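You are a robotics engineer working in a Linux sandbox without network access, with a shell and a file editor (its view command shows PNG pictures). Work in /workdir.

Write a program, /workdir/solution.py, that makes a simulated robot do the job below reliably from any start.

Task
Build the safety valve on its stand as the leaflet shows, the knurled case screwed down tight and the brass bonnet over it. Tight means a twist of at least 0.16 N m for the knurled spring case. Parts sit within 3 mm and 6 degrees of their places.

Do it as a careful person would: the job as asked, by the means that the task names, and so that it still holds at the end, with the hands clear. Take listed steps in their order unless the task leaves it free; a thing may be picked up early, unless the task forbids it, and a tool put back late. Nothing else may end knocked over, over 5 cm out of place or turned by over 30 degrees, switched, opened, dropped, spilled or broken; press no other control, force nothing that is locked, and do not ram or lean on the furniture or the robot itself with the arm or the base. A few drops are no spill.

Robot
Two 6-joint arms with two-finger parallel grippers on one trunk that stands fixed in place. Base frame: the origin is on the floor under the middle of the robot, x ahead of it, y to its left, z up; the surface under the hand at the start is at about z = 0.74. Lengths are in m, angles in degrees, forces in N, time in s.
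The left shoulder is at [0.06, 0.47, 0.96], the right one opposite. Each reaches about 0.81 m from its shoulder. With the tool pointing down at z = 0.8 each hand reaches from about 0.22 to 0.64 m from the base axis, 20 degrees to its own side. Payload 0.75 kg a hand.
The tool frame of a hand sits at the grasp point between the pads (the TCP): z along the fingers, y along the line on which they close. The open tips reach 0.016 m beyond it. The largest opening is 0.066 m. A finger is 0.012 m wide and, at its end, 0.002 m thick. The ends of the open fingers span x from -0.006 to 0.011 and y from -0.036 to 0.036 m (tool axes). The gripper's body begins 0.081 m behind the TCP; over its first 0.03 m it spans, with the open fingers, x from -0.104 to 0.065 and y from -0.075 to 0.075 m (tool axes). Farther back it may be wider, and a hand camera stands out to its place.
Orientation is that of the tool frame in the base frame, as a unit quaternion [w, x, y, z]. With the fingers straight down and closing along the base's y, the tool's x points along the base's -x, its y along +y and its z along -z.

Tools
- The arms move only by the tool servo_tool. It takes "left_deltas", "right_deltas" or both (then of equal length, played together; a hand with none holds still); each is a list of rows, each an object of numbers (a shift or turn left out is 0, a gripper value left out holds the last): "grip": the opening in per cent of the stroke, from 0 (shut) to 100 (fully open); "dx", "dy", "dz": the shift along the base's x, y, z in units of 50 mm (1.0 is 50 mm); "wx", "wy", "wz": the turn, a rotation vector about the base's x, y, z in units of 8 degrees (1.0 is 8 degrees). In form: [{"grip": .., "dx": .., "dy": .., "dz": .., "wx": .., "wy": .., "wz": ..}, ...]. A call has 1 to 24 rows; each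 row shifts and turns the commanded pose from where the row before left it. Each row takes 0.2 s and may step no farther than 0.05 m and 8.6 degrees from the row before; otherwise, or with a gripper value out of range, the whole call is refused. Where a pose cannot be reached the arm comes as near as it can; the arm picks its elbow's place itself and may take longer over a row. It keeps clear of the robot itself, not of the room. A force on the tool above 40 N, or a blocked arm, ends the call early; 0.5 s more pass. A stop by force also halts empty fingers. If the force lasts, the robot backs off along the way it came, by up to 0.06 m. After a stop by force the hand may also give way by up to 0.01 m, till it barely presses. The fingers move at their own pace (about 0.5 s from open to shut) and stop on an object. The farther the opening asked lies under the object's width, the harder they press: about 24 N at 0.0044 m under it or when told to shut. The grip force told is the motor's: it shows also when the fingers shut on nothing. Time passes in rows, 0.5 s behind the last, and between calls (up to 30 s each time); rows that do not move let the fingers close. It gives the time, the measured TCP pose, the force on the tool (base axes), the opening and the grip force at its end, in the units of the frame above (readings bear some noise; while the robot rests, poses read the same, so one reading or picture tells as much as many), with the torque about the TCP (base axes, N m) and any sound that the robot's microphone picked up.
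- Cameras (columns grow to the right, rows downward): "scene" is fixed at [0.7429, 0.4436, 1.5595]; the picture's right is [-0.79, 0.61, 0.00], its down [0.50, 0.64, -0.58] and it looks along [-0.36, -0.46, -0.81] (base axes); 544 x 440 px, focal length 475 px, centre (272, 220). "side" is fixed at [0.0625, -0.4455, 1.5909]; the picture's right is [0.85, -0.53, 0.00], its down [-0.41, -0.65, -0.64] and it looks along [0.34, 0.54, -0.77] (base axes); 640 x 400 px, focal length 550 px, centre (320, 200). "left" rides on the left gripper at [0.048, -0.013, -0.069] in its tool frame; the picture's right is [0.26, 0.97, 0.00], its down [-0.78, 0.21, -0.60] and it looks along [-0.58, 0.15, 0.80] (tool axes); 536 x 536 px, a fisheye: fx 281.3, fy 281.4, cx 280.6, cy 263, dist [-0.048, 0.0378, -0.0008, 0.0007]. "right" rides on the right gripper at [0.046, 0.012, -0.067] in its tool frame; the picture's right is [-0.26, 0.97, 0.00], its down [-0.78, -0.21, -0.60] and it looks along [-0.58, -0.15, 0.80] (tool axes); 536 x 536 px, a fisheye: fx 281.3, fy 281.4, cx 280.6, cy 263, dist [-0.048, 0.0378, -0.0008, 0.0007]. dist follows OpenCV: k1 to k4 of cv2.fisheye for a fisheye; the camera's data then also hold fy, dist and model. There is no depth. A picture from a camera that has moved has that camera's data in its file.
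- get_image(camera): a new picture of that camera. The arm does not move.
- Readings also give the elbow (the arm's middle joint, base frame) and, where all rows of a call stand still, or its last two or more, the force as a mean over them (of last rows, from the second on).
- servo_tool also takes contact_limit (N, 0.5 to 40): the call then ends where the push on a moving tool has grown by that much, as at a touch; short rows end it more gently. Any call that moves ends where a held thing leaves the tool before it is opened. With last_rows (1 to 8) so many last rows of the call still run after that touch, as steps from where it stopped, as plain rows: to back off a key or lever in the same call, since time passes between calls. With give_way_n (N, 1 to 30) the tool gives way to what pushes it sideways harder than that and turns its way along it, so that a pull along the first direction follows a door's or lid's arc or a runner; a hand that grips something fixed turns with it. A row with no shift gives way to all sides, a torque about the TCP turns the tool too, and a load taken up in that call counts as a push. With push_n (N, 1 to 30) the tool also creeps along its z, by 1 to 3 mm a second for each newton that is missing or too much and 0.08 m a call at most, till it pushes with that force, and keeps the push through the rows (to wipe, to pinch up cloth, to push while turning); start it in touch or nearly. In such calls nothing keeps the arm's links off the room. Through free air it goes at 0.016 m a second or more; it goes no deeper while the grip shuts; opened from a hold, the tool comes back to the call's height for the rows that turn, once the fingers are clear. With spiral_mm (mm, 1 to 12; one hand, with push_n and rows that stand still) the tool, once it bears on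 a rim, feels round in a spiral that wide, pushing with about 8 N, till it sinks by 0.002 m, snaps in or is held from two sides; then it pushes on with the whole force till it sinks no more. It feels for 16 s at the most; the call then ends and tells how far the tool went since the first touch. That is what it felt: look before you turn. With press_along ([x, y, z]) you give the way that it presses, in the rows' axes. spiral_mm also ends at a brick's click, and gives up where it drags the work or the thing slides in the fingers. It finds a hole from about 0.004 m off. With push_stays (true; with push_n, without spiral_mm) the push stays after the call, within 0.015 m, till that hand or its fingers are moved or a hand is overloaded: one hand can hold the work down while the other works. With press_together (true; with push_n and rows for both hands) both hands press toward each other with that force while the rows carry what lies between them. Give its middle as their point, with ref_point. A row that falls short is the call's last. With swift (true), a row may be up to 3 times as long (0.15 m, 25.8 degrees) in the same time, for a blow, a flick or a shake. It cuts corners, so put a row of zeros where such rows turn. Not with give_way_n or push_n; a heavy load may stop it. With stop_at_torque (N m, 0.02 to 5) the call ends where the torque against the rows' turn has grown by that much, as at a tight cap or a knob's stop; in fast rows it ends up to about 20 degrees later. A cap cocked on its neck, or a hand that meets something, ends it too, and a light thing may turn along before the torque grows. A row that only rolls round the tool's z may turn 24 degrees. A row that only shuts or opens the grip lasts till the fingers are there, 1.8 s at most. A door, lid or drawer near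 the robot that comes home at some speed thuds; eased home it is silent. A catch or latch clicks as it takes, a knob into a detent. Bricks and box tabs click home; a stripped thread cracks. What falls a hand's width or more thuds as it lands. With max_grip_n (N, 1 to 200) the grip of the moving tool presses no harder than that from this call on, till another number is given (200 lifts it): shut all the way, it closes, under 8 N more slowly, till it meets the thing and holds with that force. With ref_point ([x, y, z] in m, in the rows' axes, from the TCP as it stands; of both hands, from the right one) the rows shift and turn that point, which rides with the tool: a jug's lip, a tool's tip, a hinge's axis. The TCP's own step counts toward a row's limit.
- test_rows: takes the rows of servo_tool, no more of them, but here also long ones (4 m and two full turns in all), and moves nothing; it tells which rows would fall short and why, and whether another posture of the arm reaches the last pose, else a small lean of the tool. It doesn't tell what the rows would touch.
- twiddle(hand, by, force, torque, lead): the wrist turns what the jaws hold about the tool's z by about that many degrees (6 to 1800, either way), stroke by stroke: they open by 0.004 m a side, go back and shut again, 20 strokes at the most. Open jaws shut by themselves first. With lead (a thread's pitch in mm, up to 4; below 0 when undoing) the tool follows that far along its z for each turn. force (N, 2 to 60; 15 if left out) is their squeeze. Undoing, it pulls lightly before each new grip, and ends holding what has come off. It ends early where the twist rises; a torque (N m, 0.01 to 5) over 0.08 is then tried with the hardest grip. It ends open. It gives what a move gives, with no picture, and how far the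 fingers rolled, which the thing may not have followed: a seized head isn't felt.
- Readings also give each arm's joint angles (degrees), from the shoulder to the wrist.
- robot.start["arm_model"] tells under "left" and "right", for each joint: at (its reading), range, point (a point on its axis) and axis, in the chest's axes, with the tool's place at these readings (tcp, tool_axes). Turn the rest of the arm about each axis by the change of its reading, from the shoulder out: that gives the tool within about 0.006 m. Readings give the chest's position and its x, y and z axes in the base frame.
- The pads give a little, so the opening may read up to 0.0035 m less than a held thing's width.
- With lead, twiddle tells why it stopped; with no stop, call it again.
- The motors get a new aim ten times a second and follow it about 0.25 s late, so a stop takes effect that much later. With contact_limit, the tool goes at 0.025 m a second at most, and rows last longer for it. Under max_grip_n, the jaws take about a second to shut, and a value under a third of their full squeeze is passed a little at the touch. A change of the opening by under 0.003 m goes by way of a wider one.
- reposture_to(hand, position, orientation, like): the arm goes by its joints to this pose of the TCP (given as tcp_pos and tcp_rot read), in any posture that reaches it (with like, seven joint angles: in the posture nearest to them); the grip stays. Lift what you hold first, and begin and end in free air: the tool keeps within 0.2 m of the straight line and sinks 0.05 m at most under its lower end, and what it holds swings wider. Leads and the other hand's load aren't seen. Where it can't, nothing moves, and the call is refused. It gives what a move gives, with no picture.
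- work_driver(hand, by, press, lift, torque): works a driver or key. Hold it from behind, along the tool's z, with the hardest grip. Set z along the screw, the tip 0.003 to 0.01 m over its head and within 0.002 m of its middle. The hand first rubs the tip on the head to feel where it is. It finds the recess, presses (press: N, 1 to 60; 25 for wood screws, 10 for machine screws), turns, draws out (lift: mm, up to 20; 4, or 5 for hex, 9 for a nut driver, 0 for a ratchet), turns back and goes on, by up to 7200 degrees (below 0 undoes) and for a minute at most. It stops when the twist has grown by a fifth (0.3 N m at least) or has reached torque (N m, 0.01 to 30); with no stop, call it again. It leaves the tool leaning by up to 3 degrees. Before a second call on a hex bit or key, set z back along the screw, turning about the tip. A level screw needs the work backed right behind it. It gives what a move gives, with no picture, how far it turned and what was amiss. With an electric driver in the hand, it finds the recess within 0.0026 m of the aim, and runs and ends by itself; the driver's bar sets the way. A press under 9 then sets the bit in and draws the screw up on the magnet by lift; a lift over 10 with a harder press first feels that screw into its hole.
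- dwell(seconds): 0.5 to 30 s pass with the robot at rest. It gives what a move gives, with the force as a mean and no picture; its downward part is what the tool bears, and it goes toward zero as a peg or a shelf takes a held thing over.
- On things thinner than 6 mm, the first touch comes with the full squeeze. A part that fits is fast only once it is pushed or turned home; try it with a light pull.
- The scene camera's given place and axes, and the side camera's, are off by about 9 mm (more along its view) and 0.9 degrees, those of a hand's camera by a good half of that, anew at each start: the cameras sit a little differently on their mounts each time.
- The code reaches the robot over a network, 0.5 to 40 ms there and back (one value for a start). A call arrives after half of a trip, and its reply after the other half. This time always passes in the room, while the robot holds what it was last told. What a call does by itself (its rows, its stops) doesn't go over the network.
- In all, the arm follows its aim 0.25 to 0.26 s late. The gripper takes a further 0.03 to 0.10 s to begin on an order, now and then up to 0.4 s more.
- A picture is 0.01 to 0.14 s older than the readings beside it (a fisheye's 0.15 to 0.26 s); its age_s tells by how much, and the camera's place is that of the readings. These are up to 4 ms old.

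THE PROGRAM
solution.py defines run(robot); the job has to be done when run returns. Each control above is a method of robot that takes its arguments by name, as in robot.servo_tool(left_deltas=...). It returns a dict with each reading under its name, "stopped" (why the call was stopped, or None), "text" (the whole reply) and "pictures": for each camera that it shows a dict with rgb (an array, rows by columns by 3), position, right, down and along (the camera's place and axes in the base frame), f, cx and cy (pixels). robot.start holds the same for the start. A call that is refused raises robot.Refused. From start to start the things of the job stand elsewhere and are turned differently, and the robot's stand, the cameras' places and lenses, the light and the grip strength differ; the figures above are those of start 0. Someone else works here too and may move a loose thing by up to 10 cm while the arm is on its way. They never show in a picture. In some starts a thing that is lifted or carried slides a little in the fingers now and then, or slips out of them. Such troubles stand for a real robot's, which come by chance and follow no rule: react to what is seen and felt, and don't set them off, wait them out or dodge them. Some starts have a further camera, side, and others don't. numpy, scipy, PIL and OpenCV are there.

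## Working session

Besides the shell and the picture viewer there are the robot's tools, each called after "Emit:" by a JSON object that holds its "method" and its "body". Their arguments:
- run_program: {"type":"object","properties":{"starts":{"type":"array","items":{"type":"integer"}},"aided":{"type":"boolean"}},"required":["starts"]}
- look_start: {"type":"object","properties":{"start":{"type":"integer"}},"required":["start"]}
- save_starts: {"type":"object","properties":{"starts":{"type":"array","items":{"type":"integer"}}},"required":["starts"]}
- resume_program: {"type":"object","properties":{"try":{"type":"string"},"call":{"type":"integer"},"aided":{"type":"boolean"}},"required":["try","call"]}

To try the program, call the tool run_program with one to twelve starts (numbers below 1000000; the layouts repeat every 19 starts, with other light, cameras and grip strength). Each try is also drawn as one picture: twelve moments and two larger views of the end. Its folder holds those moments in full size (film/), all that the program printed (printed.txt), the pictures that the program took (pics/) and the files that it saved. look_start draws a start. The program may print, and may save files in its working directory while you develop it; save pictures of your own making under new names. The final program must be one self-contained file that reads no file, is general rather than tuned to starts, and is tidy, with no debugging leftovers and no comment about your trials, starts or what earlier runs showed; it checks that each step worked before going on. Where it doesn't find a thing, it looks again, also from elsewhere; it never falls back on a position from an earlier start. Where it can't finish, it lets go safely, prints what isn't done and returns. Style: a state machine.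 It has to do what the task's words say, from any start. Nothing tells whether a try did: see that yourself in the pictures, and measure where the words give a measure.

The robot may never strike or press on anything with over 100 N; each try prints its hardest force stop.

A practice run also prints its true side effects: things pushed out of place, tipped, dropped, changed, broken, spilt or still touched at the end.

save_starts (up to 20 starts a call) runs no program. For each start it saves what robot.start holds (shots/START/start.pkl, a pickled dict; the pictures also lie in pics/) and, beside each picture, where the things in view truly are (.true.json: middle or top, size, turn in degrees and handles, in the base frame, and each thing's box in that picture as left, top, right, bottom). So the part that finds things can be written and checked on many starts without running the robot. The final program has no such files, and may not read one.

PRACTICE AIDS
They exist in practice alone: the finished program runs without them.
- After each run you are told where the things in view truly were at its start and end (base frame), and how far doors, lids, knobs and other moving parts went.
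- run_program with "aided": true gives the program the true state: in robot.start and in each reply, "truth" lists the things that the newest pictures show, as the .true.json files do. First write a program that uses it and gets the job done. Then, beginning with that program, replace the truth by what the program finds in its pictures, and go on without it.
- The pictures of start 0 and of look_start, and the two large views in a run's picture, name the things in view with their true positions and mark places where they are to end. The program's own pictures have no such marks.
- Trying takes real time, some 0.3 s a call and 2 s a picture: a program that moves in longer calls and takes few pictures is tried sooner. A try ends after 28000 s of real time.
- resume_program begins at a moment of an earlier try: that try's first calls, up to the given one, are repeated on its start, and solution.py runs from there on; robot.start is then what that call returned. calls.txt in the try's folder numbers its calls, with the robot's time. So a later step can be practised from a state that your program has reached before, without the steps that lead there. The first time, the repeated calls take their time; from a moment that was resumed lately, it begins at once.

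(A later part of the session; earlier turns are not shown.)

```bash
cd /workdir; cat dev/p1_geom.py dev/p2_shapes.py dev/p3_view.py
```

```text
"""Builds the safety valve on its stand: spindle, spring, collar, spring case, bonnet.

The hand cameras are the measuring instruments. Each is calibrated on its own fingers, each arm on
the stand, and every part is located by fitting its outline to the edges in the pictures.
"""
from functools import cache, cached_property

import cv2
import numpy as np
from scipy.spatial import ConvexHull
from scipy.spatial.transform import Rotation

MM = 1e-3
DEG = np.pi / 180
TABLE_Z = 0.74
UP = np.array([0.0, 0.0, 1.0])


# ---------------------------------------------------------------- geometry

def unit(v):
    return v / np.maximum(np.linalg.norm(v, axis=-1, keepdims=True), 1e-12)


def rot(vector):
    return cv2.Rodrigues(np.array(vector, float))[0]


def rot_vector(R):
    return Rotation.from_matrix(R).as_rotvec()


def rot_x(a):
    return rot([a, 0, 0])


def rot_y(a):
    return rot([0, a, 0])


def rot_z(a):
    return rot([0, 0, a])


def rot_between(a, b):
    """The least rotation that takes the unit vector a to b."""
    axis = np.cross(a, b)
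    if np.linalg.norm(axis) < 1e-9:
        axis = np.cross(a, np.roll(a, 1) * [1, -1, 2])
    return rot(unit(axis) * angle_between(a, b))


def angle_between(a, b):
    return np.arctan2(np.linalg.norm(np.cross(a, b)), np.dot(a, b))


def wrap(a):
    return (a + np.pi) % (2 * np.pi) - np.pi


def skew(v):
    return np.array([[0, -v[2], v[1]], [v[2], 0, -v[0]], [-v[1], v[0], 0]])


class Pose:
    """A rigid placement. Small changes of it are six numbers, shift and turn, in its own axes."""

    def __init__(self, p=(0, 0, 0), R=np.eye(3)):
        self.p, self.R = np.array(p, float), np.array(R, float)

    def __matmul__(self, other):
        return Pose(self.p + self.R @ other.p, self.R @ other.R)

    def __call__(self, points):
        return np.asarray(points) @ self.R.T + self.p

    @property
    def inv(self):
        return Pose(-self.p @ self.R, self.R.T)

    @property
    def axis(self):
        return self.R[:, 2]

    def shifted(self, shift):
        return Pose(self.p + shift, self.R)

    def changed(self, change):
        return self @ Pose(change[:3], rot(change[3:]))

    def change_to(self, other):
        step = self.inv @ other
        return np.r_[step.p, rot_vector(step.R)]

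    def adjoint(self):
        """Takes a small change in this frame's axes to the same change in its parent's."""
        return np.block([[self.R, skew(self.p) @ self.R], [np.zeros((3, 3)), self.R]])


def axis_pose(centre, axis):
    """A pose with the given z axis and a level y axis."""
    return Pose(centre, rot_z(np.arctan2(axis[1], axis[0])) @ rot_y(angle_between(axis, UP)))


def grid(*ranges):
    return np.stack(np.meshgrid(*ranges, indexing='ij'), -1).reshape(-1, len(ranges))


def stiffness(shift, turn):
    """The information matrix of a pose known to these standard deviations."""
    return np.diag(1 / np.r_[np.broadcast_to(shift, 3), np.broadcast_to(turn, 3)] ** 2)


# ---------------------------------------------------------------- shapes

ANY_EDGE = (0.0, 0.0, 0.0)
TO_BRIGHT = (0.58, 0.58, 0.58)
TO_DARK = (-0.58, -0.58, -0.58)
TO_GREEN = (-0.41, 0.82, -0.41)
FROM_BROWN = (-0.71, 0.0, 0.71)


def edge_rows(points, tangents, cue):
    """Edge samples: place, direction, and the change of colour expected toward their right."""
    return np.hstack([points, np.broadcast_to(tangents, points.shape), np.broadcast_to(cue, points.shape)])


def circle(radius, height, cue=ANY_EDGE, centre=(0, 0), count=48):
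    a = (np.arange(count) + 0.5) * 2 * np.pi / count
    points = np.c_[centre[0] + radius * np.cos(a), centre[1] + radius * np.sin(a), np.full(count, height)]
    return edge_rows(points * MM, np.c_[-np.sin(a), np.cos(a), 0 * a], cue)


def line(start, end, cue=ANY_EDGE, spacing=3.0):
    start, end = np.array(start, float), np.array(end, float)
    count = max(2, round(np.linalg.norm(end - start) / spacing))
    share = (np.arange(count)[:, None] + 1) / (count + 1)
    return edge_rows((start + (end - start) * share) * MM, unit(end - start), cue)


def rectangle(x0, x1, y0, y1):
    corners = [(x0, y0), (x1, y0), (x1, y1), (x0, y1)]
    return list(zip(corners, corners[1:] + corners[:1]))


def slab_span(start, step, low, high):
    step = np.where(np.abs(step) < 1e-12, 1e-12, step)
    a, b = (low - start) / step, (high - start) / step
    return np.minimum(a, b), np.maximum(a, b)


class Solid:
    """Cylinders (radius, from, to) on the z axis and boxes (x0, x1, y0, y1, z0, z1), in mm."""
    FRINGE = 0.0

    def __init__(self, cylinders=(), boxes=()):
        self.cylinders = np.reshape(cylinders, (-1, 3)) * MM
        self.boxes = np.reshape(boxes, (-1, 3, 2)) * MM

    def hides(self, points, eye, grow=0.0):
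        """Whether the solid lies between each point and the eye."""
        step = eye - points
        hidden = np.zeros(points.shape[:-1], bool)
        a = np.maximum((step[..., :2] ** 2).sum(-1), 1e-12)
        nearest = -(points[..., :2] * step[..., :2]).sum(-1) / a
        miss = (points[..., :2] ** 2).sum(-1) - a * nearest ** 2
        for radius, low, high in self.cylinders:
            half = np.sqrt(np.maximum((radius + grow) ** 2 - miss, 0) / a)
            enter, leave = slab_span(points[..., 2], step[..., 2], low - grow, high + grow)
            hidden |= np.maximum(np.maximum(enter, nearest - half), 0) < np.minimum(np.minimum(leave, nearest + half), 1)
        for box in self.boxes:
            enter, leave = slab_span(points, step, box[:, 0] - grow, box[:, 1] + grow)
            hidden |= np.maximum(enter.max(-1), 0) < np.minimum(leave.min(-1), 1)
        return hidden

    def distance(self, points):
        gaps = [np.hypot(np.maximum(np.hypot(points[..., 0], points[..., 1]) - radius, 0),
                         np.maximum(np.maximum(low - points[..., 2], points[..., 2] - high), 0))
                for radius, low, high in self.cylinders]
        gaps += [np.linalg.norm(np.maximum(np.maximum(box[:, 0] - points, points - box[:, 1]), 0), axis=-1)
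                 for box in self.boxes]
        return np.min(gaps, 0)

    def box_edges(self, eye, cue):
        """The outline of the boxes against the table."""
        rows = []
        for (x0, x1), (y0, y1), (z0, z1) in self.boxes / MM:
            for a, b in rectangle(x0, x1, y0, y1):
                outward = unit(np.array([b[1] - a[1], a[0] - b[0]]))
                z = z0 if outward @ (eye[:2] / MM - a) > 0 else z1
                rows.append(line((*a, z), (*b, z), cue, 4.0))
        return np.vstack(rows)


class Bench(Solid):
    """The stand with the valve's base, and the rack fixed beside it. The origin is on the table under the valve."""
    MARKS = np.vstack([line((*a, 10.1), (*b, 10.1), TO_DARK) for a, b in rectangle(-45.5, -34.3, -37.1, 37.1)]
                      + [circle(3.9, 9.8, TO_DARK, (i * 37, j * 49), 12) for i in (-1, 1) for j in (-1, 1)]
                      + [circle(30.1, 23.3, FROM_BROWN), circle(14.8, 36, count=24), circle(7.5, 34, TO_BRIGHT, count=20)]
                      + [circle(3.9, 13.8, TO_DARK, centre, 12) for centre in ((60, 138), (-100, 182))]
                      + [circle(7.7, 14, TO_BRIGHT, (35, 160), 16)])

    def __init__(self):
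        super().__init__([(25, 10, 18), (30.1, 20.3, 23.3), (14.8, 23.3, 34)],
                         [(-47.8, 47.8, -59.8, 59.8, 0, 10), (-110.2, 70.2, 128, 192, 0, 14)])

    def outline(self, eye):
        rows = np.vstack([self.box_edges(eye, TO_GREEN), self.MARKS])
        return rows[~self.hides(rows[:, :3], eye, -0.5 * MM)]

    def floor(self, points):
        """The height of the table, plate or rack under each point."""
        inside = ((points[..., None, :2] > self.boxes[:, :2, 0]) & (points[..., None, :2] < self.boxes[:, :2, 1])).all(-1)
        return (inside * self.boxes[:, 2, 1]).max(-1)


class Leaflet:
    """The leaning card. The origin is the middle of its lower edge, x points under it."""
    HALF_WIDTH, SLOPE = 0.21, unit(np.array([0.193, 0, 0.265]))

    def distance(self, points):
        return np.max([points @ np.cross(self.SLOPE, [0, 1, 0]), np.abs(points[..., 1]) - self.HALF_WIDTH - 0.02,
                       points[..., 2] - 0.27], 0) - 0.005


LEAFLET = Leaflet()
BENCH = Bench()
TRUNK = Solid(boxes=[(-300, 182, -620, 620, 700, 843), (-20, 130, 400, 540, 843, 1010), (-20, 130, -540, -400, 843, 1010)])


class Lathe(Solid):
    """A turned part: its outer profile (radius, height) from foot to top and the radii of the holes in its ends, in mm.

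    The origin is in the middle of the axis.
    """

    def __init__(self, name, profile, holes, colour, handed=True, lying_tilt=90):
        self.name, self.colour, self.handed, self.lying_tilt = name, colour, handed, lying_tilt
        profile = np.array(profile, float)
        half = profile[-1, 1] / 2
        self.profile = (profile - [0, half]) * MM
        self.height, self.radius = 2 * half * MM, self.profile[:, 0].max()
        self.turn_step = 10 if half > 20 else 20
        self.holes = [(end, radius * MM, circle(radius, end * half, TO_BRIGHT, count=int(12 + radius)))
                      for end, radius in zip((-1, 1), holes) if radius]
        steps = np.diff(self.profile, axis=0)
        self.normals = np.vstack([(0, -1), unit(steps[:, ::-1] * [1, -1]), (0, 1)])
        slices = []
        for (r0, z0), (r1, z1) in zip(profile, profile[1:]):
            cuts = np.linspace(0, 1, 2 + int(abs(r1 - r0) / 1.5))
            slices += [(min(r0 + (r1 - r0) * a, r0 + (r1 - r0) * b), z0 - half + (z1 - z0) * a, z0 - half + (z1 - z0) * b)
                       for a, b in zip(cuts, cuts[1:]) if z1 > z0]
        super().__init__(slices)
        corners = [i for i in range(len(profile)) if self.normals[i, 0] * self.normals[i + 1, 1] > self.normals[i, 1] * self.normals[i + 1, 0]]
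        counts = [int(10 + 2 * profile[i, 0]) for i in corners]
        self.rims = np.vstack([circle(*self.profile[i] / MM, count=n) for i, n in zip(corners, counts)])
        self.rim_corner = np.repeat(corners, counts)
        counts = np.round(steps[:, 1] / (1.7 * MM)).astype(int)
        self.flank_face = np.repeat(np.arange(len(steps)), counts)
        self.flanks = self.profile[self.flank_face] + steps[self.flank_face] * np.concatenate([(np.arange(n) + 0.5) / n for n in counts if n])[:, None]

    def silhouette(self, eye):
        """Points and directions of the outline, with the background to their right."""
        points, tangents = self.rims[:, :3], self.rims[:, 3:6]
        radial = np.cross(tangents, UP)
        below, above = (radial * self.normals[self.rim_corner + k, :1] + UP * self.normals[self.rim_corner + k, 1:] for k in (0, 1))
        on_rim = (below * (eye - points)).sum(1) * (above * (eye - points)).sum(1) < 0
        pieces = [np.hstack([points, tangents, below + above])[on_rim]]
        normal = self.normals[self.flank_face + 1]
        cosine = (self.flanks[:, 0] - normal[:, 1] / normal[:, 0] * (eye[2] - self.flanks[:, 1])) / max(np.hypot(*eye[:2]), 1e-9)
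        grazed = np.abs(cosine) < 1
        flanks, normal = self.flanks[grazed], normal[grazed]
        for side in (-1, 1):
            turn = np.arctan2(eye[1], eye[0]) + side * np.arccos(cosine[grazed])
            radial = np.c_[np.cos(turn), np.sin(turn), 0 * turn]
            pieces.append(np.hstack([radial * flanks[:, :1] + UP * flanks[:, 1:], UP * normal[:, :1] - radial * normal[:, 1:],
                                     radial * normal[:, :1] + UP * normal[:, 1:]]))
        points, tangents, outward = np.split(np.vstack(pieces), 3, axis=1)
        tangents = tangents * np.sign((np.cross(tangents, eye - points) * outward).sum(1, keepdims=True))
        free = ~self.hides(points + 0.3 * MM * unit(outward) - 2 * (eye - points), eye)
        return points[free], tangents[free]

    @cached_property
    def stencils(self):
        """For an eye toward +x at every 10 degrees of elevation: outline points and their outward normals."""
        stencils = []
        for elevation in np.clip(np.arange(-90, 91, 10), -88, 88) * DEG:
            eye = 0.22 * np.array([np.cos(elevation), 0, np.sin(elevation)])
            points, tangents = self.silhouette(eye)
            flat = np.cross(points, unit(eye))
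            chosen = [0]
            while len(chosen) < 28:
                chosen.append(np.linalg.norm(flat[:, None] - flat[chosen], axis=-1).min(1).argmax())
            stencils.append((points[chosen], unit(np.cross(tangents, eye - points))[chosen]))
        return np.array(stencils)

    def rest_height(self, tilt):
        """The height of the middle over the surface that the part touches at this tilt."""
        return (self.profile[:, 0] * np.sin(tilt) - self.profile[:, 1] * np.cos(tilt)).max()

    def outline(self, eye):
        rows = [edge_rows(*self.silhouette(eye), ANY_EDGE)]
        rows += [ring * np.r_[1, 1, 1, end, end, end, 1, 1, 1] for end, _, ring in self.holes
                 if end * unit(eye - ring[0, 2] * UP)[2] > 0.3]
        return np.vstack(rows)


SPINDLE = Lathe('spindle', [(5.9, 0), (6.9, 1.5), (6.9, 11.8), (11.8, 11.8), (11.8, 16.6), (4.5, 16.6), (4.5, 66.3), (2.3, 72)],
                (0, 0), (-0.06, -0.08, 0.09, 0.09), lying_tilt=98)
SPRING = Lathe('spring', [(6.7, 0), (8.1, 1.4), (8.1, 28.6), (6.7, 30)], (0, 0), (-0.28, 0.1, 0.13, 0.14), handed=False)
COLLAR = Lathe('collar', [(10.6, 0), (11.3, 0.7), (11.3, 8.5), (10.6, 9.2)], (5.5, 5.5), (0.32, -0.35, 0.15, 0.2), handed=False)
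CASE = Lathe('spring case', [(19.1, 0), (19.1, 35.5), (19.9, 37), (19.9, 58), (18.3, 61)], (15.5, 5.45), (0.08, -0.38, 0.17, 0.14))
BONNET = Lathe('bonnet', [(29, 0), (29, 1), (24.1, 9.1), (23.9, 67.3), (28, 75.6), (28, 76.6)], (0, 0), (0.0, -0.54, 0.17, 0.19))
PARTS = (SPINDLE, SPRING, COLLAR, CASE, BONNET)


class Fingers:
    """The two fingers at a given opening, in the tool frame."""
    TIP, PAD = UP * 0.016, UP * 0.01
    FRINGE = 0.8 * MM
    EDGES = np.vstack([line((14.65, 17.85, -20), (7.7, 2.8, 14.6), TO_BRIGHT, 1.6),
                       line((6.7, 0, 16), (-1.7, 0, 16), TO_BRIGHT, 1.2),
                       line((-2.6, 0.05, 15.5), (-22.7, 5.7, -40), TO_BRIGHT, 2.4)])
    PIECES = [ConvexHull(np.array(corners) * MM).equations for corners in (
        [(x, y, 16) for x in (-2.4, 7.4) for y in (0, 2.2)]
        + [(-28.5, 7, -56), (-28.5, 30, -56), (22, 33.5, -56), (27, 6, -56)],
        [(x, y, z) for x in (0, 30) for y in (4, 36) for z in (-35, -70)])]

    def __init__(self, width):
        self.half = width / 2

    def outline(self, eye):
        rows = self.EDGES + np.r_[0, self.half, np.zeros(7)]
        return np.vstack([rows, rows * [1, -1, 1, -1, 1, -1, 1, 1, 1]])

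    def hides(self, points, eye, grow=0.0):
        hidden = np.zeros(points.shape[:-1], bool)
        for side in (1, -1):
            start, end = (np.asarray(p) * [1, side, 1] - [0, self.half, 0] for p in (points, eye))
            for planes in self.PIECES:
                out, rate = start @ planes[:, :3].T + planes[:, 3] - grow, (end - start) @ planes[:, :3].T
                cross = -out / np.where(np.abs(rate) < 1e-12, 1e-12, rate)
                hidden |= np.where(rate < 0, cross, 0).max(-1) < np.where(rate >= 0, cross, 1).min(-1)
        return hidden


# ---------------------------------------------------------------- pictures

TABLE_COLOUR = np.array([0.33, 0.46, 0.37], np.float32)
GREEN, SLATE, WOOD = (-0.31, -0.2, 0.055, 0.05), (-0.03, -0.03, 0.055, 0.05), (0.11, -0.33, 0.045, 0.08)
GREY, BRONZE = (-0.03, -0.04, 0.09, 0.09), (0.12, -0.36, 0.12, 0.14)


class View:
    """A hand camera's picture, white-balanced on the table, and where it was taken from."""

    def __init__(self, picture, opening):
        image = picture['rgb'].astype(np.float32) / 255
        coarse = cv2.blur(image, (5, 5))[::4, ::4].reshape(-1, 3)
        green = (coarse[:, 1] > 1.12 * coarse[:, 0]) & (coarse[:, 1] > 1.03 * coarse[:, 2]) & (coarse[:, 1] > 0.15)
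        self.image = image * (TABLE_COLOUR / np.median(coarse[green], 0) if green.sum() > 200 else 1)
        self.focal = np.array([picture['f'], picture['fy']])
        self.centre = np.array([picture['cx'], picture['cy']])
        self.lens = np.r_[1, picture['dist']][::-1]
        axes = np.array([picture['right'], picture['down'], picture['along']]).T
        self.camera = Pose(picture['position'], Rotation.from_matrix(axes).as_matrix())
        self.fingers = Fingers(opening)

    @cached_property
    def logs(self):
        return np.log(cv2.GaussianBlur(self.image, (0, 0), 0.8) + 0.03)

    def likeness(self, colour):
        """How like a colour each pixel is, rather than like a background that differs from it, from 0 to 1.

        A colour is given by the logarithms of red and of blue over green, and their spreads.
        """
        def nearness(c):
            return np.exp(-((red - c[0]) / c[2]) ** 2 / 2 - ((blue - c[1]) / c[3]) ** 2 / 2)

        red, blue = self.logs[..., 0] - self.logs[..., 1], self.logs[..., 2] - self.logs[..., 1]
        rivals = sum(2 * nearness(c) for c in (GREEN, SLATE, WOOD) if np.hypot(c[0] - colour[0], c[1] - colour[1]) > 0.15)
        glare = 0.6 * self.whiteness() if colour[0] > -0.2 else 0
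        return np.maximum(nearness(colour) / (nearness(colour) + rivals + 0.1), glare)

    def whiteness(self):
        return np.clip((self.image.mean(-1) - 0.62) / 0.15, 0, 1)

    def pixels(self, points):
        """Where points given in the camera's frame fall in the picture."""
        off_axis = np.maximum(np.hypot(points[..., 0], points[..., 1]), 1e-9)
        angle = np.arctan2(off_axis, points[..., 2])
        return points[..., :2] * (angle * np.polyval(self.lens, angle ** 2) / off_axis)[..., None] * self.focal + self.centre

    def rays(self, pixels):
        flat = (pixels - self.centre) / self.focal
        angle = bent = np.maximum(np.linalg.norm(flat, axis=-1), 1e-9)
        for _ in range(6):
            angle = bent / np.polyval(self.lens, angle ** 2)
        return np.concatenate([flat * (np.sin(angle) / bent)[..., None], np.cos(angle)[..., None]], -1)

    def shows(self, pixels, margin=6):
        size = np.array(self.image.shape[1::-1])
        return ((pixels > margin) & (pixels < size - 1 - margin)).all(-1) \
            & (np.linalg.norm(pixels - self.centre, axis=-1) < 1.07 * self.focal[0] - margin)

    def sample(self, pixels, image=None):
        pixels = pixels.astype(np.float32)
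        return cv2.remap(self.image if image is None else image, pixels[..., 0], pixels[..., 1], cv2.INTER_LINEAR)

    def project(self, rows, place):
        """Pixels and right-hand normals of edge samples of a body placed in the camera's frame."""
        pixels = self.pixels(place(rows[:, :3]))
        along = unit(self.pixels(place(rows[:, :3] + 1e-4 * rows[:, 3:6])) - pixels)
        return pixels, np.c_[-along[:, 1], along[:, 0]]

    def edges(self, pixels, normals, cues, reach):
        """The offset along each normal to the likeliest edge within reach, and its contrast."""
        steps = np.arange(-reach - 1.5, reach + 1.6, 0.5)
        spots = pixels[:, None] + steps[:, None] * normals[:, None]
        beside = normals[:, None, ::-1] * [1, -1]
        profile = sum(self.sample(spots + k * beside) for k in (-1, 0, 1)) / 3
        slope = (profile[:, 4:] + profile[:, 3:-1] - profile[:, 1:-3] - profile[:, :-4]) / 2
        light = profile[:, 3:-3].mean(-1) + 0.1
        signed = np.maximum(np.einsum('nsc,nc->ns', slope, cues), 0)
        size = np.where(cues.any(1)[:, None], signed, np.linalg.norm(slope, axis=-1))
        before, here, after = size[:, :-2], size[:, 1:-1], size[:, 2:]
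        peak = (here >= before) & (here > after)
        offset = steps[3:-3] + peak * 0.25 * (before - after) / np.minimum(before - 2 * here + after, -1e-9)
        contrast = peak * here / light
        best = np.argmax(np.sqrt(contrast) * np.exp(-(offset / reach) ** 2), 1)
        return offset[np.arange(len(best)), best], contrast[np.arange(len(best)), best]


class Sight:
    """A view with its camera's pose in some frame, and the solids (each with its pose there) that may be in the way."""

    def __init__(self, view, camera, blockers=()):
        self.view, self.camera, self.to_camera = view, camera, camera.inv
        self.blockers = [(solid, place.inv @ camera) for solid, place in blockers]

    def sees(self, points):
        """Which points, given in the camera's frame, are in the picture and not hidden."""
        seen = self.view.shows(self.view.pixels(points))
        for solid, camera in self.blockers:
            if seen.any():
                seen[seen] = ~solid.hides(camera(points[seen]), camera.p, solid.FRINGE)
        return seen

    def canvas(self, shade):
        """A map over the picture, made ready for probe: further layers tell where the sight is clear, and the light."""
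        return np.dstack([shade * self.clear, self.clear, self.view.logs.mean(-1)]).astype(np.float32)

    @cached_property
    def clear(self):
        """Where the sight is clear down to just above the plate and the rack."""
        height, width = self.view.image.shape[:2]
        pixels = np.stack(np.meshgrid(np.arange(1.5, width, 4), np.arange(1.5, height, 4)), -1)
        rays = self.view.rays(pixels.reshape(-1, 2))
        depth = max(self.camera.p[2] - TABLE_Z - 0.016, 0.05) / np.maximum(-rays @ self.camera.R[2], 0.05)
        clear = self.sees(rays * np.maximum(depth, 0.11)[:, None]).reshape(pixels.shape[:2])
        return cv2.resize(clear.astype(np.float32), (width, height))

    def probe(self, canvas, points):
        """The layers' values at rows of points in the sight's frame."""
        pixels = self.view.pixels(self.to_camera(points))
        values = np.concatenate([self.view.sample(pixels[i:i + 30000], canvas) for i in range(0, len(pixels), 30000)])
        return np.moveaxis(values, -1, 0)

    def measure(self, body, place, reach):
        """Rows of: the distance to the edge found (pixels), its trust, and the outline's slopes by the body's pose."""
        place = self.to_camera @ place
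        rows = body.outline(place.inv.p)
        rows = rows[self.sees(place(rows[:, :3]))]
        if not len(rows):
            return np.zeros((0, 8))
        pixels, normals = self.view.project(rows, place)
        offset, contrast = self.view.edges(pixels, normals, rows[:, 6:], reach)
        moved = [self.view.pixels(place(rows[:, :3] + 1e-5 * e)) - pixels for e in np.eye(3)]
        by_shift = np.einsum('knd,nd->nk', np.array(moved), normals) / 1e-5
        return np.c_[offset, np.clip((contrast - 0.02) / 0.06, 0, 1), by_shift, np.cross(rows[:, :3], by_shift)]


class Fit:
    """A body's outline aligned with the edges in one or more sights.

    place is the body's pose in the sights' frame, info what the pictures tell about it, count the
    number of edge samples in sight and support the share of them that lie on an edge.
    """
    EDGE_NOISE = 0.8

    def __init__(self, body, sights, expected, prior, reaches=(8, 6, 4, 3, 2, 2), start=None):
        self.place, self.info, self.count, self.support = start or expected, np.zeros((6, 6)), 0, 0.0
        for reach in reaches:
            rows = np.vstack([sight.measure(body, self.place, reach) for sight in sights])
            offset, trust, slopes = rows[:, 0], rows[:, 1], rows[:, 2:]
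            self.count = len(rows)
            if self.count < 12:
                self.support = 0.0
                return
            pull, change = expected.change_to(self.place), np.zeros(6)
            for scale in np.geomspace(reach, max(0.6, reach / 4), 4):
                weight = trust / (1 + ((offset - slopes @ change) / scale) ** 2) ** 2 / self.EDGE_NOISE ** 2
                self.info = slopes.T * weight @ slopes
                change = np.linalg.solve(self.info + prior, slopes.T @ (weight * offset) - prior @ pull)
            self.place = self.place.changed(change)
            self.support = float(np.mean(trust * np.exp(-(offset - slopes @ change) ** 2 / 2)))


def find_mount(views, nominal):
    """The camera's true pose in the tool frame, from where the fingers stand in its pictures."""
    shifts = grid(*[np.arange(-12, 12.1, 1.5)] * 2, np.arange(-30, 31, 2.5)) * MM
    score = 0
    for view in views:
        rows = view.fingers.outline(None)[::2]
        normals = view.project(rows, nominal.inv)[1]
        pixels = view.pixels(nominal.inv(rows[:, :3]) - shifts[:, None])
        light = np.clip((view.image[..., 1] - 0.12) / 0.15, 0, 1)
        score = score + (view.sample(pixels + 4 * normals, light) - view.sample(pixels - 4 * normals, light)).mean(1)
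    place = nominal.changed(np.r_[shifts[score.argmax()], 0, 0, 0]).inv
    to_camera = place.adjoint()
    prior = to_camera.T @ stiffness(0.01, 0.15 * DEG) @ to_camera
    fits = [Fit(view.fingers, [Sight(view, Pose())], place, prior) for view in views]
    fits = [fit for fit in fits if fit.support > 0.5]
    if not fits:
        return None
    pull = sum((fit.info + prior) @ place.change_to(fit.place) for fit in fits)
    return place.changed(np.linalg.solve(sum(fit.info for fit in fits) + prior, pull)).inv
```

```bash
cd /workdir; cat dev/p4_kin.py dev/p5_find.py dev/p6_arm.py
```

```text
# ---------------------------------------------------------------- kinematics and calibration

class Linkage:
    """An arm's six moving joints: base turn, shoulder, elbow, forearm roll, wrist pitch, wrist roll."""
    UPPER, FOREARM, HAND = np.array([0.05955, 0, 0.3]), 0.3, 0.1997
    LOW = np.array([-170, -100, 30, -160, 14, -168]) * DEG
    HIGH = np.array([170, 67, 165, 160, 120, 168]) * DEG

    def __init__(self, side):
        self.side = side
        self.shoulder = np.array([0.06, 0.47 if side == 'left' else -0.47, 0.96])
        self.signs = np.array([-1, 1, 1, -1, 1, -1]) if side == 'left' else np.ones(6)

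    def forward(self, q):
        upper = rot_z(q[0]) @ rot_y(q[1])
        fore = upper @ rot_y(q[2])
        R = fore @ rot_z(q[3]) @ rot_y(q[4]) @ rot_z(q[5])
        return Pose(self.shoulder + upper @ self.UPPER + fore[:, 2] * self.FOREARM + R[:, 2] * self.HAND, R)

    def slopes(self, q):
        tool = self.forward(q)
        return np.array([tool.change_to(self.forward(q + 1e-5 * e)) for e in np.eye(6)]).T / 1e-5

    def inverse(self, tool):
        wrist = tool.p - tool.axis * self.HAND - self.shoulder
        upper, crook = np.linalg.norm(self.UPPER), np.arctan2(self.UPPER[0], self.UPPER[2])
        bend = np.arccos(np.clip((wrist @ wrist - upper ** 2 - self.FOREARM ** 2) / (2 * upper * self.FOREARM), -1, 1))
        turn = np.arctan2(wrist[1], wrist[0])
        lift = angle_between(wrist, UP) - np.arctan2(self.FOREARM * np.sin(bend), upper + self.FOREARM * np.cos(bend))
        M = (rot_z(turn) @ rot_y(lift + bend)).T @ tool.R
        return np.array([turn, lift - crook, bend + crook, np.arctan2(M[1, 2], M[0, 2]),
                         np.arccos(np.clip(M[2, 2], -1, 1)), np.arctan2(M[2, 1], -M[2, 0])])

    def margin(self, q):
        return min((q - self.LOW).min(), (self.HIGH - q).min())

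    def joints(self, reply):
        """The joint readings, sharpened with the finer reading of the tool's pose."""
        q = np.array(reply[self.side + '_joint angles'])[[0, 1, 3, 4, 5, 6]] * DEG * self.signs
        tool = Pose(reply[self.side + '_tcp_pos'], Rotation.from_quat(np.roll(reply[self.side + '_tcp_rot'], -1)).as_matrix())
        J, weight = self.slopes(q), stiffness(0.1 * MM, 1e-3)
        return q + np.linalg.solve(J.T @ weight @ J + np.eye(6) / 6e-4 ** 2, J.T @ weight @ self.forward(q).change_to(tool))


class Calibration:
    """The stand's place and the arms' errors, fitted to all the sightings of the stand.

    The unknowns are the stand's x, y and turn, and for each arm six joint offsets and a small
    change of the tool frame.
    """
    SPREAD = np.r_[1, 1, 1, np.tile(np.r_[np.array([1, 0.6, 0.8, 1.5, 1.5, 1.8]) * DEG, [0.7 * MM] * 3, [0.2 * DEG] * 3], 2)]
    VIEW_NOISE = np.linalg.inv(stiffness(0.35 * MM, 0.1 * DEG))

    def __init__(self):
        self.forget()

    def forget(self):
        self.values, self.sightings, self.covariance = np.zeros(27), [], np.diag(self.SPREAD ** 2)

    @property
    def stand(self):
        return Pose([*self.values[:2], TABLE_Z], rot_z(self.values[2]))

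    @staticmethod
    def columns(linkage):
        return slice(3, 15) if linkage.side == 'left' else slice(15, 27)

    def knows(self, linkage):
        return any(sighting[0] is linkage for sighting in self.sightings)

    def tool(self, linkage, q):
        errors = self.values[self.columns(linkage)]
        return linkage.forward(q + errors[:6]).changed(errors[6:])

    def joints(self, linkage, tool):
        errors = self.values[self.columns(linkage)]
        return linkage.inverse(tool @ Pose().changed(errors[6:]).inv) - errors[:6]

    def expectation(self, linkage, q, mount):
        """The stand's pose in the camera's frame, its slopes by the unknowns, and the noise of one view."""
        seen = self.tool(linkage, q).inv @ self.stand
        back = seen.inv.adjoint()
        slopes = np.zeros((6, 27))
        slopes[:3, :2], slopes[5, 2] = self.stand.R[:2].T, 1
        slopes[:, self.columns(linkage)] = -back @ np.hstack([linkage.slopes(q), np.eye(6)])
        return mount.inv @ seen, slopes, back @ self.VIEW_NOISE @ back.T

    def add(self, linkage, q, mount, fit):
        self.sightings.append((linkage, q, mount, fit.place, np.linalg.inv(fit.info + stiffness(0.1, 1.0))))
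        for _ in range(3):
            info, pull = np.diag(1 / self.SPREAD ** 2), -self.values / self.SPREAD ** 2
            for linkage, q, mount, place, blur in self.sightings:
                expected, slopes, noise = self.expectation(linkage, q, mount)
                miss, weight = expected.change_to(place), np.linalg.inv(noise + blur)
                if len(self.sightings) > 4:
                    weight /= 1 + miss @ weight @ miss / 30
                info, pull = info + slopes.T @ weight @ slopes, pull + slopes.T @ weight @ miss
            self.covariance = np.linalg.inv(info)
            self.values = self.values + self.covariance @ pull


# ---------------------------------------------------------------- searching

def spread_on_table(points, placements):
    """Points of a body, for each placement (x, y, turn) of it on the table."""
    x, y, turn = placements.T[..., None]
    cos, sin = np.cos(turn), np.sin(turn)
    return np.stack([x + cos * points[:, 0] - sin * points[:, 1], y + sin * points[:, 0] + cos * points[:, 1],
                     TABLE_Z + points[:, 2] + 0 * x], -1)


def search_stand(sight):
    """The stand's rough pose: a bronze flange on a grey plate, with the label and the rack to tell its turn."""
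    def border(x0, x1, y0, y1, z):
        return np.vstack([line((*a, z), (*b, z), spacing=20)[:, :3] for a, b in rectangle(x0, x1, y0, y1)])

    def agreement(patches, placements):
        probes = [sight.probe(canvas, spread_on_table(points, placements)) for canvas, points in patches]
        return sum((value + 0.3 * (1 - clear)).mean(1) for value, clear, _ in probes)

    bronze, grey, green = (sight.canvas(sight.view.likeness(colour)) for colour in (BRONZE, GREY, GREEN))
    round_patches = [(bronze, circle(25, 23, count=12)[:, :3]), (grey, circle(41, 10, count=12)[:, :3]),
                     (green, circle(86, 0, count=12)[:, :3])]
    places = grid(np.arange(0.2, 0.62, 0.004), np.arange(-0.4, 0.4, 0.004), [0])
    places = places[np.argsort(-agreement(round_patches, places))[:120]]
    places = (places[:, None] + grid([0], [0], np.arange(-180, 180, 2.5) * DEG)).reshape(-1, 3)
    x, y, turn = places[agreement(round_patches + [
        (grey, border(-44, 44, -56, 56, 10)), (green, border(-55, 55, -67, 67, 4)),
        (bronze, border(-105, 65, 133, 187, 14)), (green, border(-118, 78, 120, 200, 6)),
        (sight.canvas(sight.view.whiteness() / 2), line((-40, -35, 10), (-40, 35, 10), spacing=8)[:, :3])], places).argmax()]
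    return Pose([x, y, TABLE_Z], rot_z(turn))


def search_leaflet(sights):
    """The leaflet's pose from its white lower edge and sides, or None."""
    across = np.linspace(-0.195, 0.195, 12)[:, None] * [0, 1, 0]
    up = np.linspace(0.02, 0.2, 4)[:, None] * LEAFLET.SLOPE
    inside = np.vstack([across + 0.008 * LEAFLET.SLOPE, up + [0, 0.2, 0], up - [0, 0.2, 0]])
    outside = np.vstack([across - [0.008, 0, 0], up + [0, 0.225, 0], up - [0, 0.225, 0]])
    places = grid(np.arange(0.42, 0.8, 0.008), np.arange(-0.4, 0.41, 0.02), np.arange(-24, 25, 3) * DEG)
    inside, outside = spread_on_table(inside, places), spread_on_table(outside, places)
    score = 0
    for sight in sights:
        white = sight.probe(sight.canvas(sight.view.whiteness()), inside)[0]
        score = score + (white * sight.probe(sight.canvas(sight.view.likeness(GREEN)), outside)[0]).sum(1)
    x, y, turn = places[score.argmax()]
    return Pose([x, y, TABLE_Z], rot_z(turn)) if score.max() > 6 else None


def search_bare_table(sights):
    """Places before the robot where the table was seen to be bare all round."""
    spots = grid(np.arange(0.24, 0.5, 0.015), np.arange(-0.33, 0.33, 0.015), [TABLE_Z])
    points = spots[:, None] + np.vstack([circle(radius, 0, count=8)[:, :3] for radius in (18, 42)])
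    green = np.max([sight.probe(sight.canvas(sight.view.likeness(GREEN)), points)[0] for sight in sights], 0)
    return spots[(green > 0.5).all(1)]


class PartSearch:
    """Looks for one part in a set of sights, by its colour and its outline."""

    def __init__(self, part, sights):
        self.part, self.sights = part, sights
        self.canvases = [sight.canvas(sight.view.likeness(part.colour)) for sight in sights]

    def colour_at(self, points):
        probes = np.array([sight.probe(canvas, points[:, None]) for sight, canvas in zip(self.sights, self.canvases)])
        value, clear, _ = probes[..., 0].sum(0)
        return value / (clear + 0.3)

    def match(self, centres, axes, margin):
        """How well the part's colour fills, and ends at, its outline in each of these poses."""
        total = weights = 0
        for sight, canvas in zip(self.sights, self.canvases):
            toward = sight.camera.p - centres
            side = unit(np.cross(axes, toward))
            frames = np.stack([np.cross(side, axes), side, axes], 1)
            elevation = np.arcsin(np.clip((unit(toward) * axes).sum(1), -1, 1))
            points, normals = np.moveaxis(self.part.stencils[np.round(elevation / (10 * DEG)).astype(int) + 9] @ frames[:, None], 1, 0)
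            inner, clear_in, light_in = sight.probe(canvas, centres[:, None] + points - margin * normals)
            outer, clear_out, light_out = sight.probe(canvas, centres[:, None] + points + margin * normals)
            weight = clear_in * clear_out * np.minimum(0.25 / np.linalg.norm(toward, axis=1, keepdims=True), 1) ** 2
            step = np.maximum(1 - outer, 0.8 * np.tanh(np.abs(light_in - light_out) / 0.35))
            total, weights = total + (weight * inner * (0.2 + 0.8 * step)).sum(1), weights + weight.sum(1)
        return total / (weights + 4)

    def quality(self, fit):
        """From 0 to 1: how sure it is that the fitted outline is that of the part."""
        fill = self.match(fit.place.p[None], fit.place.axis[None], 2 * MM)[0]
        return fit.support * min(1, fill / 0.5) * min(1, fit.count / 30)

    def candidates(self, centres, axes, count):
        """The best few of these poses, each unlike the ones before."""
        score = np.concatenate([self.match(centres[i:i + 4000], axes[i:i + 4000], 2.8 * MM) for i in range(0, len(centres), 4000)])
        for _ in range(count):
            best = score.argmax()
            if score[best] < 0.15:
                return
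            yield axis_pose(centres[best], axes[best])
            score[(np.linalg.norm(centres - centres[best], axis=1) < 0.5 * self.part.radius + 0.004) & (axes @ axes[best] > 0.9)] = 0

    def best(self, fits):
        """The pose and the quality of the best of these fits."""
        return max(((fit.place, self.quality(fit)) for fit in fits), key=lambda pair: pair[1], default=(None, 0.0))

    def on_table(self, stand, spots, tilts):
        """The part's likeliest pose at rest over one of the spots, at one of the tilts, and its quality."""
        floors = BENCH.floor(stand.inv(spots))
        spots = np.vstack([spots, (spots + UP * floors[:, None])[floors > 0]])
        centres, axes = [], []
        for tilt in np.array(tilts) * DEG:
            middles = spots + UP * self.part.rest_height(tilt)
            likeness = self.colour_at(middles)
            if self.part is COLLAR:
                likeness = np.mean([self.colour_at(middles + ring[:3]) for ring in circle(8, 0, count=4)], 0)
            middles = middles[np.argsort(-likeness)[:min(2500, (likeness > 0.35).sum())]]
            turns = np.arange(0, 360 if tilt != np.pi / 2 or self.part.handed else 180, 360 if np.sin(tilt) < 0.1 else self.part.turn_step)
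            for turn in turns * DEG:
                centres.append(middles)
                axes.append(np.tile(rot_z(turn) @ rot_y(tilt) @ UP, (len(middles), 1)))
        centres, axes = np.vstack(centres), np.vstack(axes)
        free = ~self.sunk(stand, centres, axes, 4 * MM)
        if not free.any():
            return None, 0.0
        fits = [self.at_rest(stand, place) for place in self.candidates(centres[free], axes[free], 5)]
        if self.part is BONNET:
            fits += [self.at_rest(stand, axis_pose(fit.place.p, -fit.place.axis)) for fit in fits if abs(fit.place.axis[2]) < 0.7]
        return self.best(fit for fit in fits if not self.sunk(stand, fit.place.p[None], fit.place.axis[None], 2.5 * MM)[0])

    def sunk(self, stand, centres, axes, depth):
        """Whether the part, in each of these poses, would reach deeper than this into the stand or the rack."""
        along = np.linspace(-0.4, 0.4, 5) * self.part.height
        core = np.minimum(np.interp(along, *self.part.profile.T[::-1]), self.part.height / 2 - np.abs(along))
        points = stand.inv(centres[:, None] + along[:, None] * axes[:, None])
        return (BENCH.distance(points) < core - depth).any(1) | (np.hypot(*stand.inv(centres).T[:2]) < 0.02)

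    def at_rest(self, stand, place, reaches=(5, 4, 3, 2, 2)):
        """Fits the part near a pose. Standing or lying flat, it is held to the surface beneath."""
        tilt, floor = angle_between(place.axis, UP), TABLE_Z + BENCH.floor(stand.inv(place.p))
        flat = min((0, self.part.lying_tilt * DEG, np.pi), key=lambda t: abs(t - tilt))
        if abs(flat - tilt) > 6 * DEG or abs(place.p[2] - floor - self.part.rest_height(flat)) > 3 * MM:
            return Fit(self.part, self.sights, place, stiffness(3 * MM, 8 * DEG), reaches)
        turn = np.arctan2(place.axis[1], place.axis[0])
        rest = Pose([*place.p[:2], floor + self.part.rest_height(flat)], rot_z(turn) @ rot_y(flat))
        to_world = Pose(R=rest.R).adjoint()
        free = stiffness(np.array([5, 5, 0.25]) * MM, np.array([0.15, 0.15, 10]) * DEG)
        return Fit(self.part, self.sights, rest, to_world.T @ free @ to_world, reaches)

    def in_hand(self, tool, hold):
        """The part's likeliest pose in the tool frame, and its quality.

        It is taken to lie as before, unless a pose in which it has slid or swung matches clearly better.
        """
        along, across, swing = grid(np.arange(-0.5, 0.55, 2 * MM / self.part.height) * self.part.height,
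                                    np.arange(-6, 10, 3) * MM, np.arange(-60, 61, 6) * DEG).T
        swing = swing + np.arctan2(hold.axis[0], hold.axis[2])
        axes = np.c_[np.sin(swing), 0 * swing, np.cos(swing)]
        centres = Fingers.PAD + along[:, None] * axes + across[:, None] * np.cross(axes, [0, 1, 0])
        options = [(*self.between_pads(tool, hold, 1.0), 0.15)]
        for place in self.candidates(tool(centres), axes @ tool.R.T, 3):
            found, quality = self.between_pads(tool, tool.inv @ place, 2.5)
            options.append((found, quality, -0.25 * angle_between(found.axis, hold.axis)))
        return max(options, key=lambda option: option[1] + option[2])[:2]

    def between_pads(self, tool, hold, doubt):
        to_pad = hold.shifted(-Fingers.PAD).adjoint()
        free = stiffness(np.array([0.8 * doubt, 0.4, 1.5 * doubt]) * MM, np.array([0.7, doubt, 0.7]) * DEG)
        fit = Fit(self.part, self.sights, tool @ hold, to_pad.T @ free @ to_pad)
        return tool.inv @ fit.place, self.quality(fit)

    def on_valve(self, seat):
        """The part's likeliest pose on the valve's axis, from its seat up, and the share of its outline that is there."""
        prior = stiffness(np.array([0.7, 0.7, 3]) * MM, 2.5 * DEG)
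        rises = np.arange(0, TABLE_Z + 0.1 + self.part.height / 2 - seat.p[2], 3 * MM)
        fits = [Fit(self.part, self.sights, seat.shifted(rise * UP), prior, (4, 3, 2, 2)) for rise in rises]
        fit = max(fits, key=lambda fit: fit.support * min(1, fit.count / 30) - (fit.place.p - seat.p)[2])
        return fit.place, fit.support * min(1, fit.count / 30)


# ---------------------------------------------------------------- moving an arm

class Mishap(Exception):
    """A step did not go as it should."""


class Arm:
    """Moves one hand to true poses. Joint friction is led against, and what is left is taken out by the readings."""
    STROKE = 0.066
    PLAY = np.array([0.18, 0.72, 0.35, 0.12, 0.15, 0.3]) * DEG
    SAG = np.array([0, 0, -0.6, 0, 0, 0]) * DEG

    def __init__(self, robot, side, calibration):
        self.robot, self.side, self.calibration, self.linkage = robot, side, calibration, Linkage(side)
        self.mount, self.trim, self.outward = None, Pose(), np.sign(self.linkage.shoulder[1])
        self.note(robot.start)
        self.forget_command()

    def note(self, reply):
        self.reply, self.q, self.opening = reply, self.linkage.joints(reply), reply[self.side + '_gripper_width']
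        return reply

    def forget_command(self):
        """After a call that the robot has steered or cut short, its command lies about where the hand is."""
        self.aim = self.led = self.q
        self.command = self.linkage.forward(self.q)
        self.way, self.offset, self.nudge = np.zeros(6), np.zeros(6), np.zeros(3)
        self.in_force = self.offset, self.nudge

    @property
    def tool(self):
        return self.trim @ self.calibration.tool(self.linkage, self.q)

    @property
    def push(self):
        return self.reply[self.side + '_wrist_force'][2]

    @property
    def twist(self):
        """The torque against a clockwise roll of the tool, the wrist's friction included."""
        return -float(self.linkage.forward(self.q).axis @ self.reply[self.side + '_moment'])

    def joints(self, tool):
        return self.calibration.joints(self.linkage, self.trim.inv @ tool)

    def rows_to(self, q):
        goal = self.linkage.forward(q)
        lever = goal.axis * Linkage.HAND
        goal = Pose(goal.p + self.offset[:3] + np.cross(self.nudge, lever), rot(self.offset[3:] + self.nudge) @ goal.R)
        led = q + wrap(self.linkage.inverse(goal) - q)
        self.way = np.clip(self.way + (led - self.led) / (0.1 * DEG), -1, 1)
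        command = self.linkage.forward(led + self.way * self.PLAY + self.SAG)
        step = np.r_[(command.p - self.command.p) / 0.05, rot_vector(command.R @ self.command.R.T) / (8 * DEG)]
        self.aim, self.led, self.command, self.in_force = q, led, command, (self.offset, self.nudge)
        count = int(max(np.linalg.norm(step[:3]), np.linalg.norm(step[3:])) / 0.95) + 1
        return [dict(zip(('dx', 'dy', 'dz', 'wx', 'wy', 'wz'), map(float, step / count)))] * count

    def follow(self, path, **options):
        """Runs through a list of joint aims. Returns why the robot stopped early, or None."""
        self.way = self.way / 2
        rows = [row for q in path for row in self.rows_to(q)]
        for first in range(0, len(rows), 24):
            stopped = self.note(self.robot.servo_tool(**{self.side + '_deltas': rows[first:first + 24]}, **options))['stopped']
            if stopped:
                self.forget_command()
                return stopped
        return None

    def line(self, target, pace):
        """Joint aims on the straight way to a true pose, about pace apart."""
        start, end = self.linkage.forward(self.aim), self.linkage.forward(self.joints(target))
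        turn = rot_vector(end.R @ start.R.T)
        count = int(max(np.linalg.norm(end.p - start.p), 0.2 * np.linalg.norm(turn)) / pace) + 1
        return [self.linkage.inverse(Pose(start.p + (end.p - start.p) * share, rot(turn * share) @ start.R))
                for share in np.arange(1, count + 1) / count]

    def sweep(self, start, end):
        """Joint aims from one posture to another, slow at both ends."""
        span = max(np.abs((end - start) / [4, 4, 5, 6, 6, 7]).max() / DEG, 1)
        shares = np.arange(1, int(span) + 3) / (int(span) + 2)
        return [start + (end - start) * (0.6 * share + 0.2 * (1 - np.cos(np.pi * share))) for share in shares]

    def travel(self, path):
        """A move through free air, from which the arm's standing error is learnt."""
        self.nudge = np.zeros(3)
        stopped = self.follow(path)
        if stopped:
            raise Mishap(f'the {self.side} arm was stopped: {stopped}')
        goal, here = self.linkage.forward(self.aim), self.linkage.forward(self.q)
        miss = np.r_[goal.p - here.p, rot_vector(goal.R @ here.R.T)]
        if np.linalg.norm(miss[:3]) > 0.04:
            self.forget_command()
            raise Mishap(f'the {self.side} arm fell short of its aim')
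        self.offset = self.offset + 0.7 * miss

    def lean_by(self, miss, point):
        """Has the wrist take up the level part of a point's miss. Returns the rest."""
        lever = self.tool(point) - self.tool(-Linkage.HAND * UP)
        turn = 0.7 * np.cross(UP, miss) / lever[2]
        self.nudge = self.nudge + turn
        return (miss - np.cross(turn, lever)) * UP

    def feel_to(self, stop, point):
        """A slow, straight move, whose miss is taken into the next. Returns whether it met nothing.

        The point rides with the tool. A move that falls short with no rise in the push is repeated.
        """
        for _ in range(2):
            push = self.push
            stopped = self.follow(self.line(stop, 5 * MM), contact_limit=14)
            miss = stop(point) - self.tool(point)
            short = miss[2] < -5 * MM
            if stopped or short and self.push > push + 3:
                break
            self.offset = self.offset + 0.75 * np.r_[miss if np.hypot(*miss[:2]) > 2.5 * MM else self.lean_by(miss, point), 0, 0, 0]
            if not short:
                return True
        return False

    def lower(self, target, point, heights):
        """Comes straight down toward the target by these stops above it. Returns how high above it the point stands."""
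        for height in heights:
            passed = height > 0.01 and (self.tool(point) - target(point))[2] < height + 3 * MM
            if not passed and not self.feel_to(target.shifted(height * UP), point):
                break
        return (self.tool(point) - target(point))[2]

    def centre(self, target, point, within=0.6 * MM):
        """Brings the point over its target by the wrist alone. Returns whether it got near enough."""
        rise = (self.offset - self.in_force[0])[2]
        self.offset, self.nudge = self.in_force
        for tolerance in within * np.linspace(1, 3, 12):
            miss = target(point) - self.tool(point)
            centred = np.hypot(*miss[:2]) < tolerance
            if centred:
                break
            self.lean_by(miss, point)
            if np.linalg.norm(self.nudge) > 3 * DEG or self.follow([self.aim]):
                break
        self.offset, self.nudge = self.in_force[0] + np.r_[rise * UP, 0, 0, 0], self.in_force[1]
        return centred

    def grip(self, opening):
        share = float(np.clip(100 * opening / self.STROKE, 0, 100))
        if self.note(self.robot.servo_tool(**{self.side + '_deltas': [{'grip': share}]}))['stopped']:
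            self.forget_command()
            self.note(self.robot.servo_tool(**{self.side + '_deltas': [{'grip': share}]}))

    def picture(self):
        self.note(self.robot.dwell(seconds=0.5))
        return View(self.robot.get_image(camera=self.side)['pictures'][self.side], self.opening)
```

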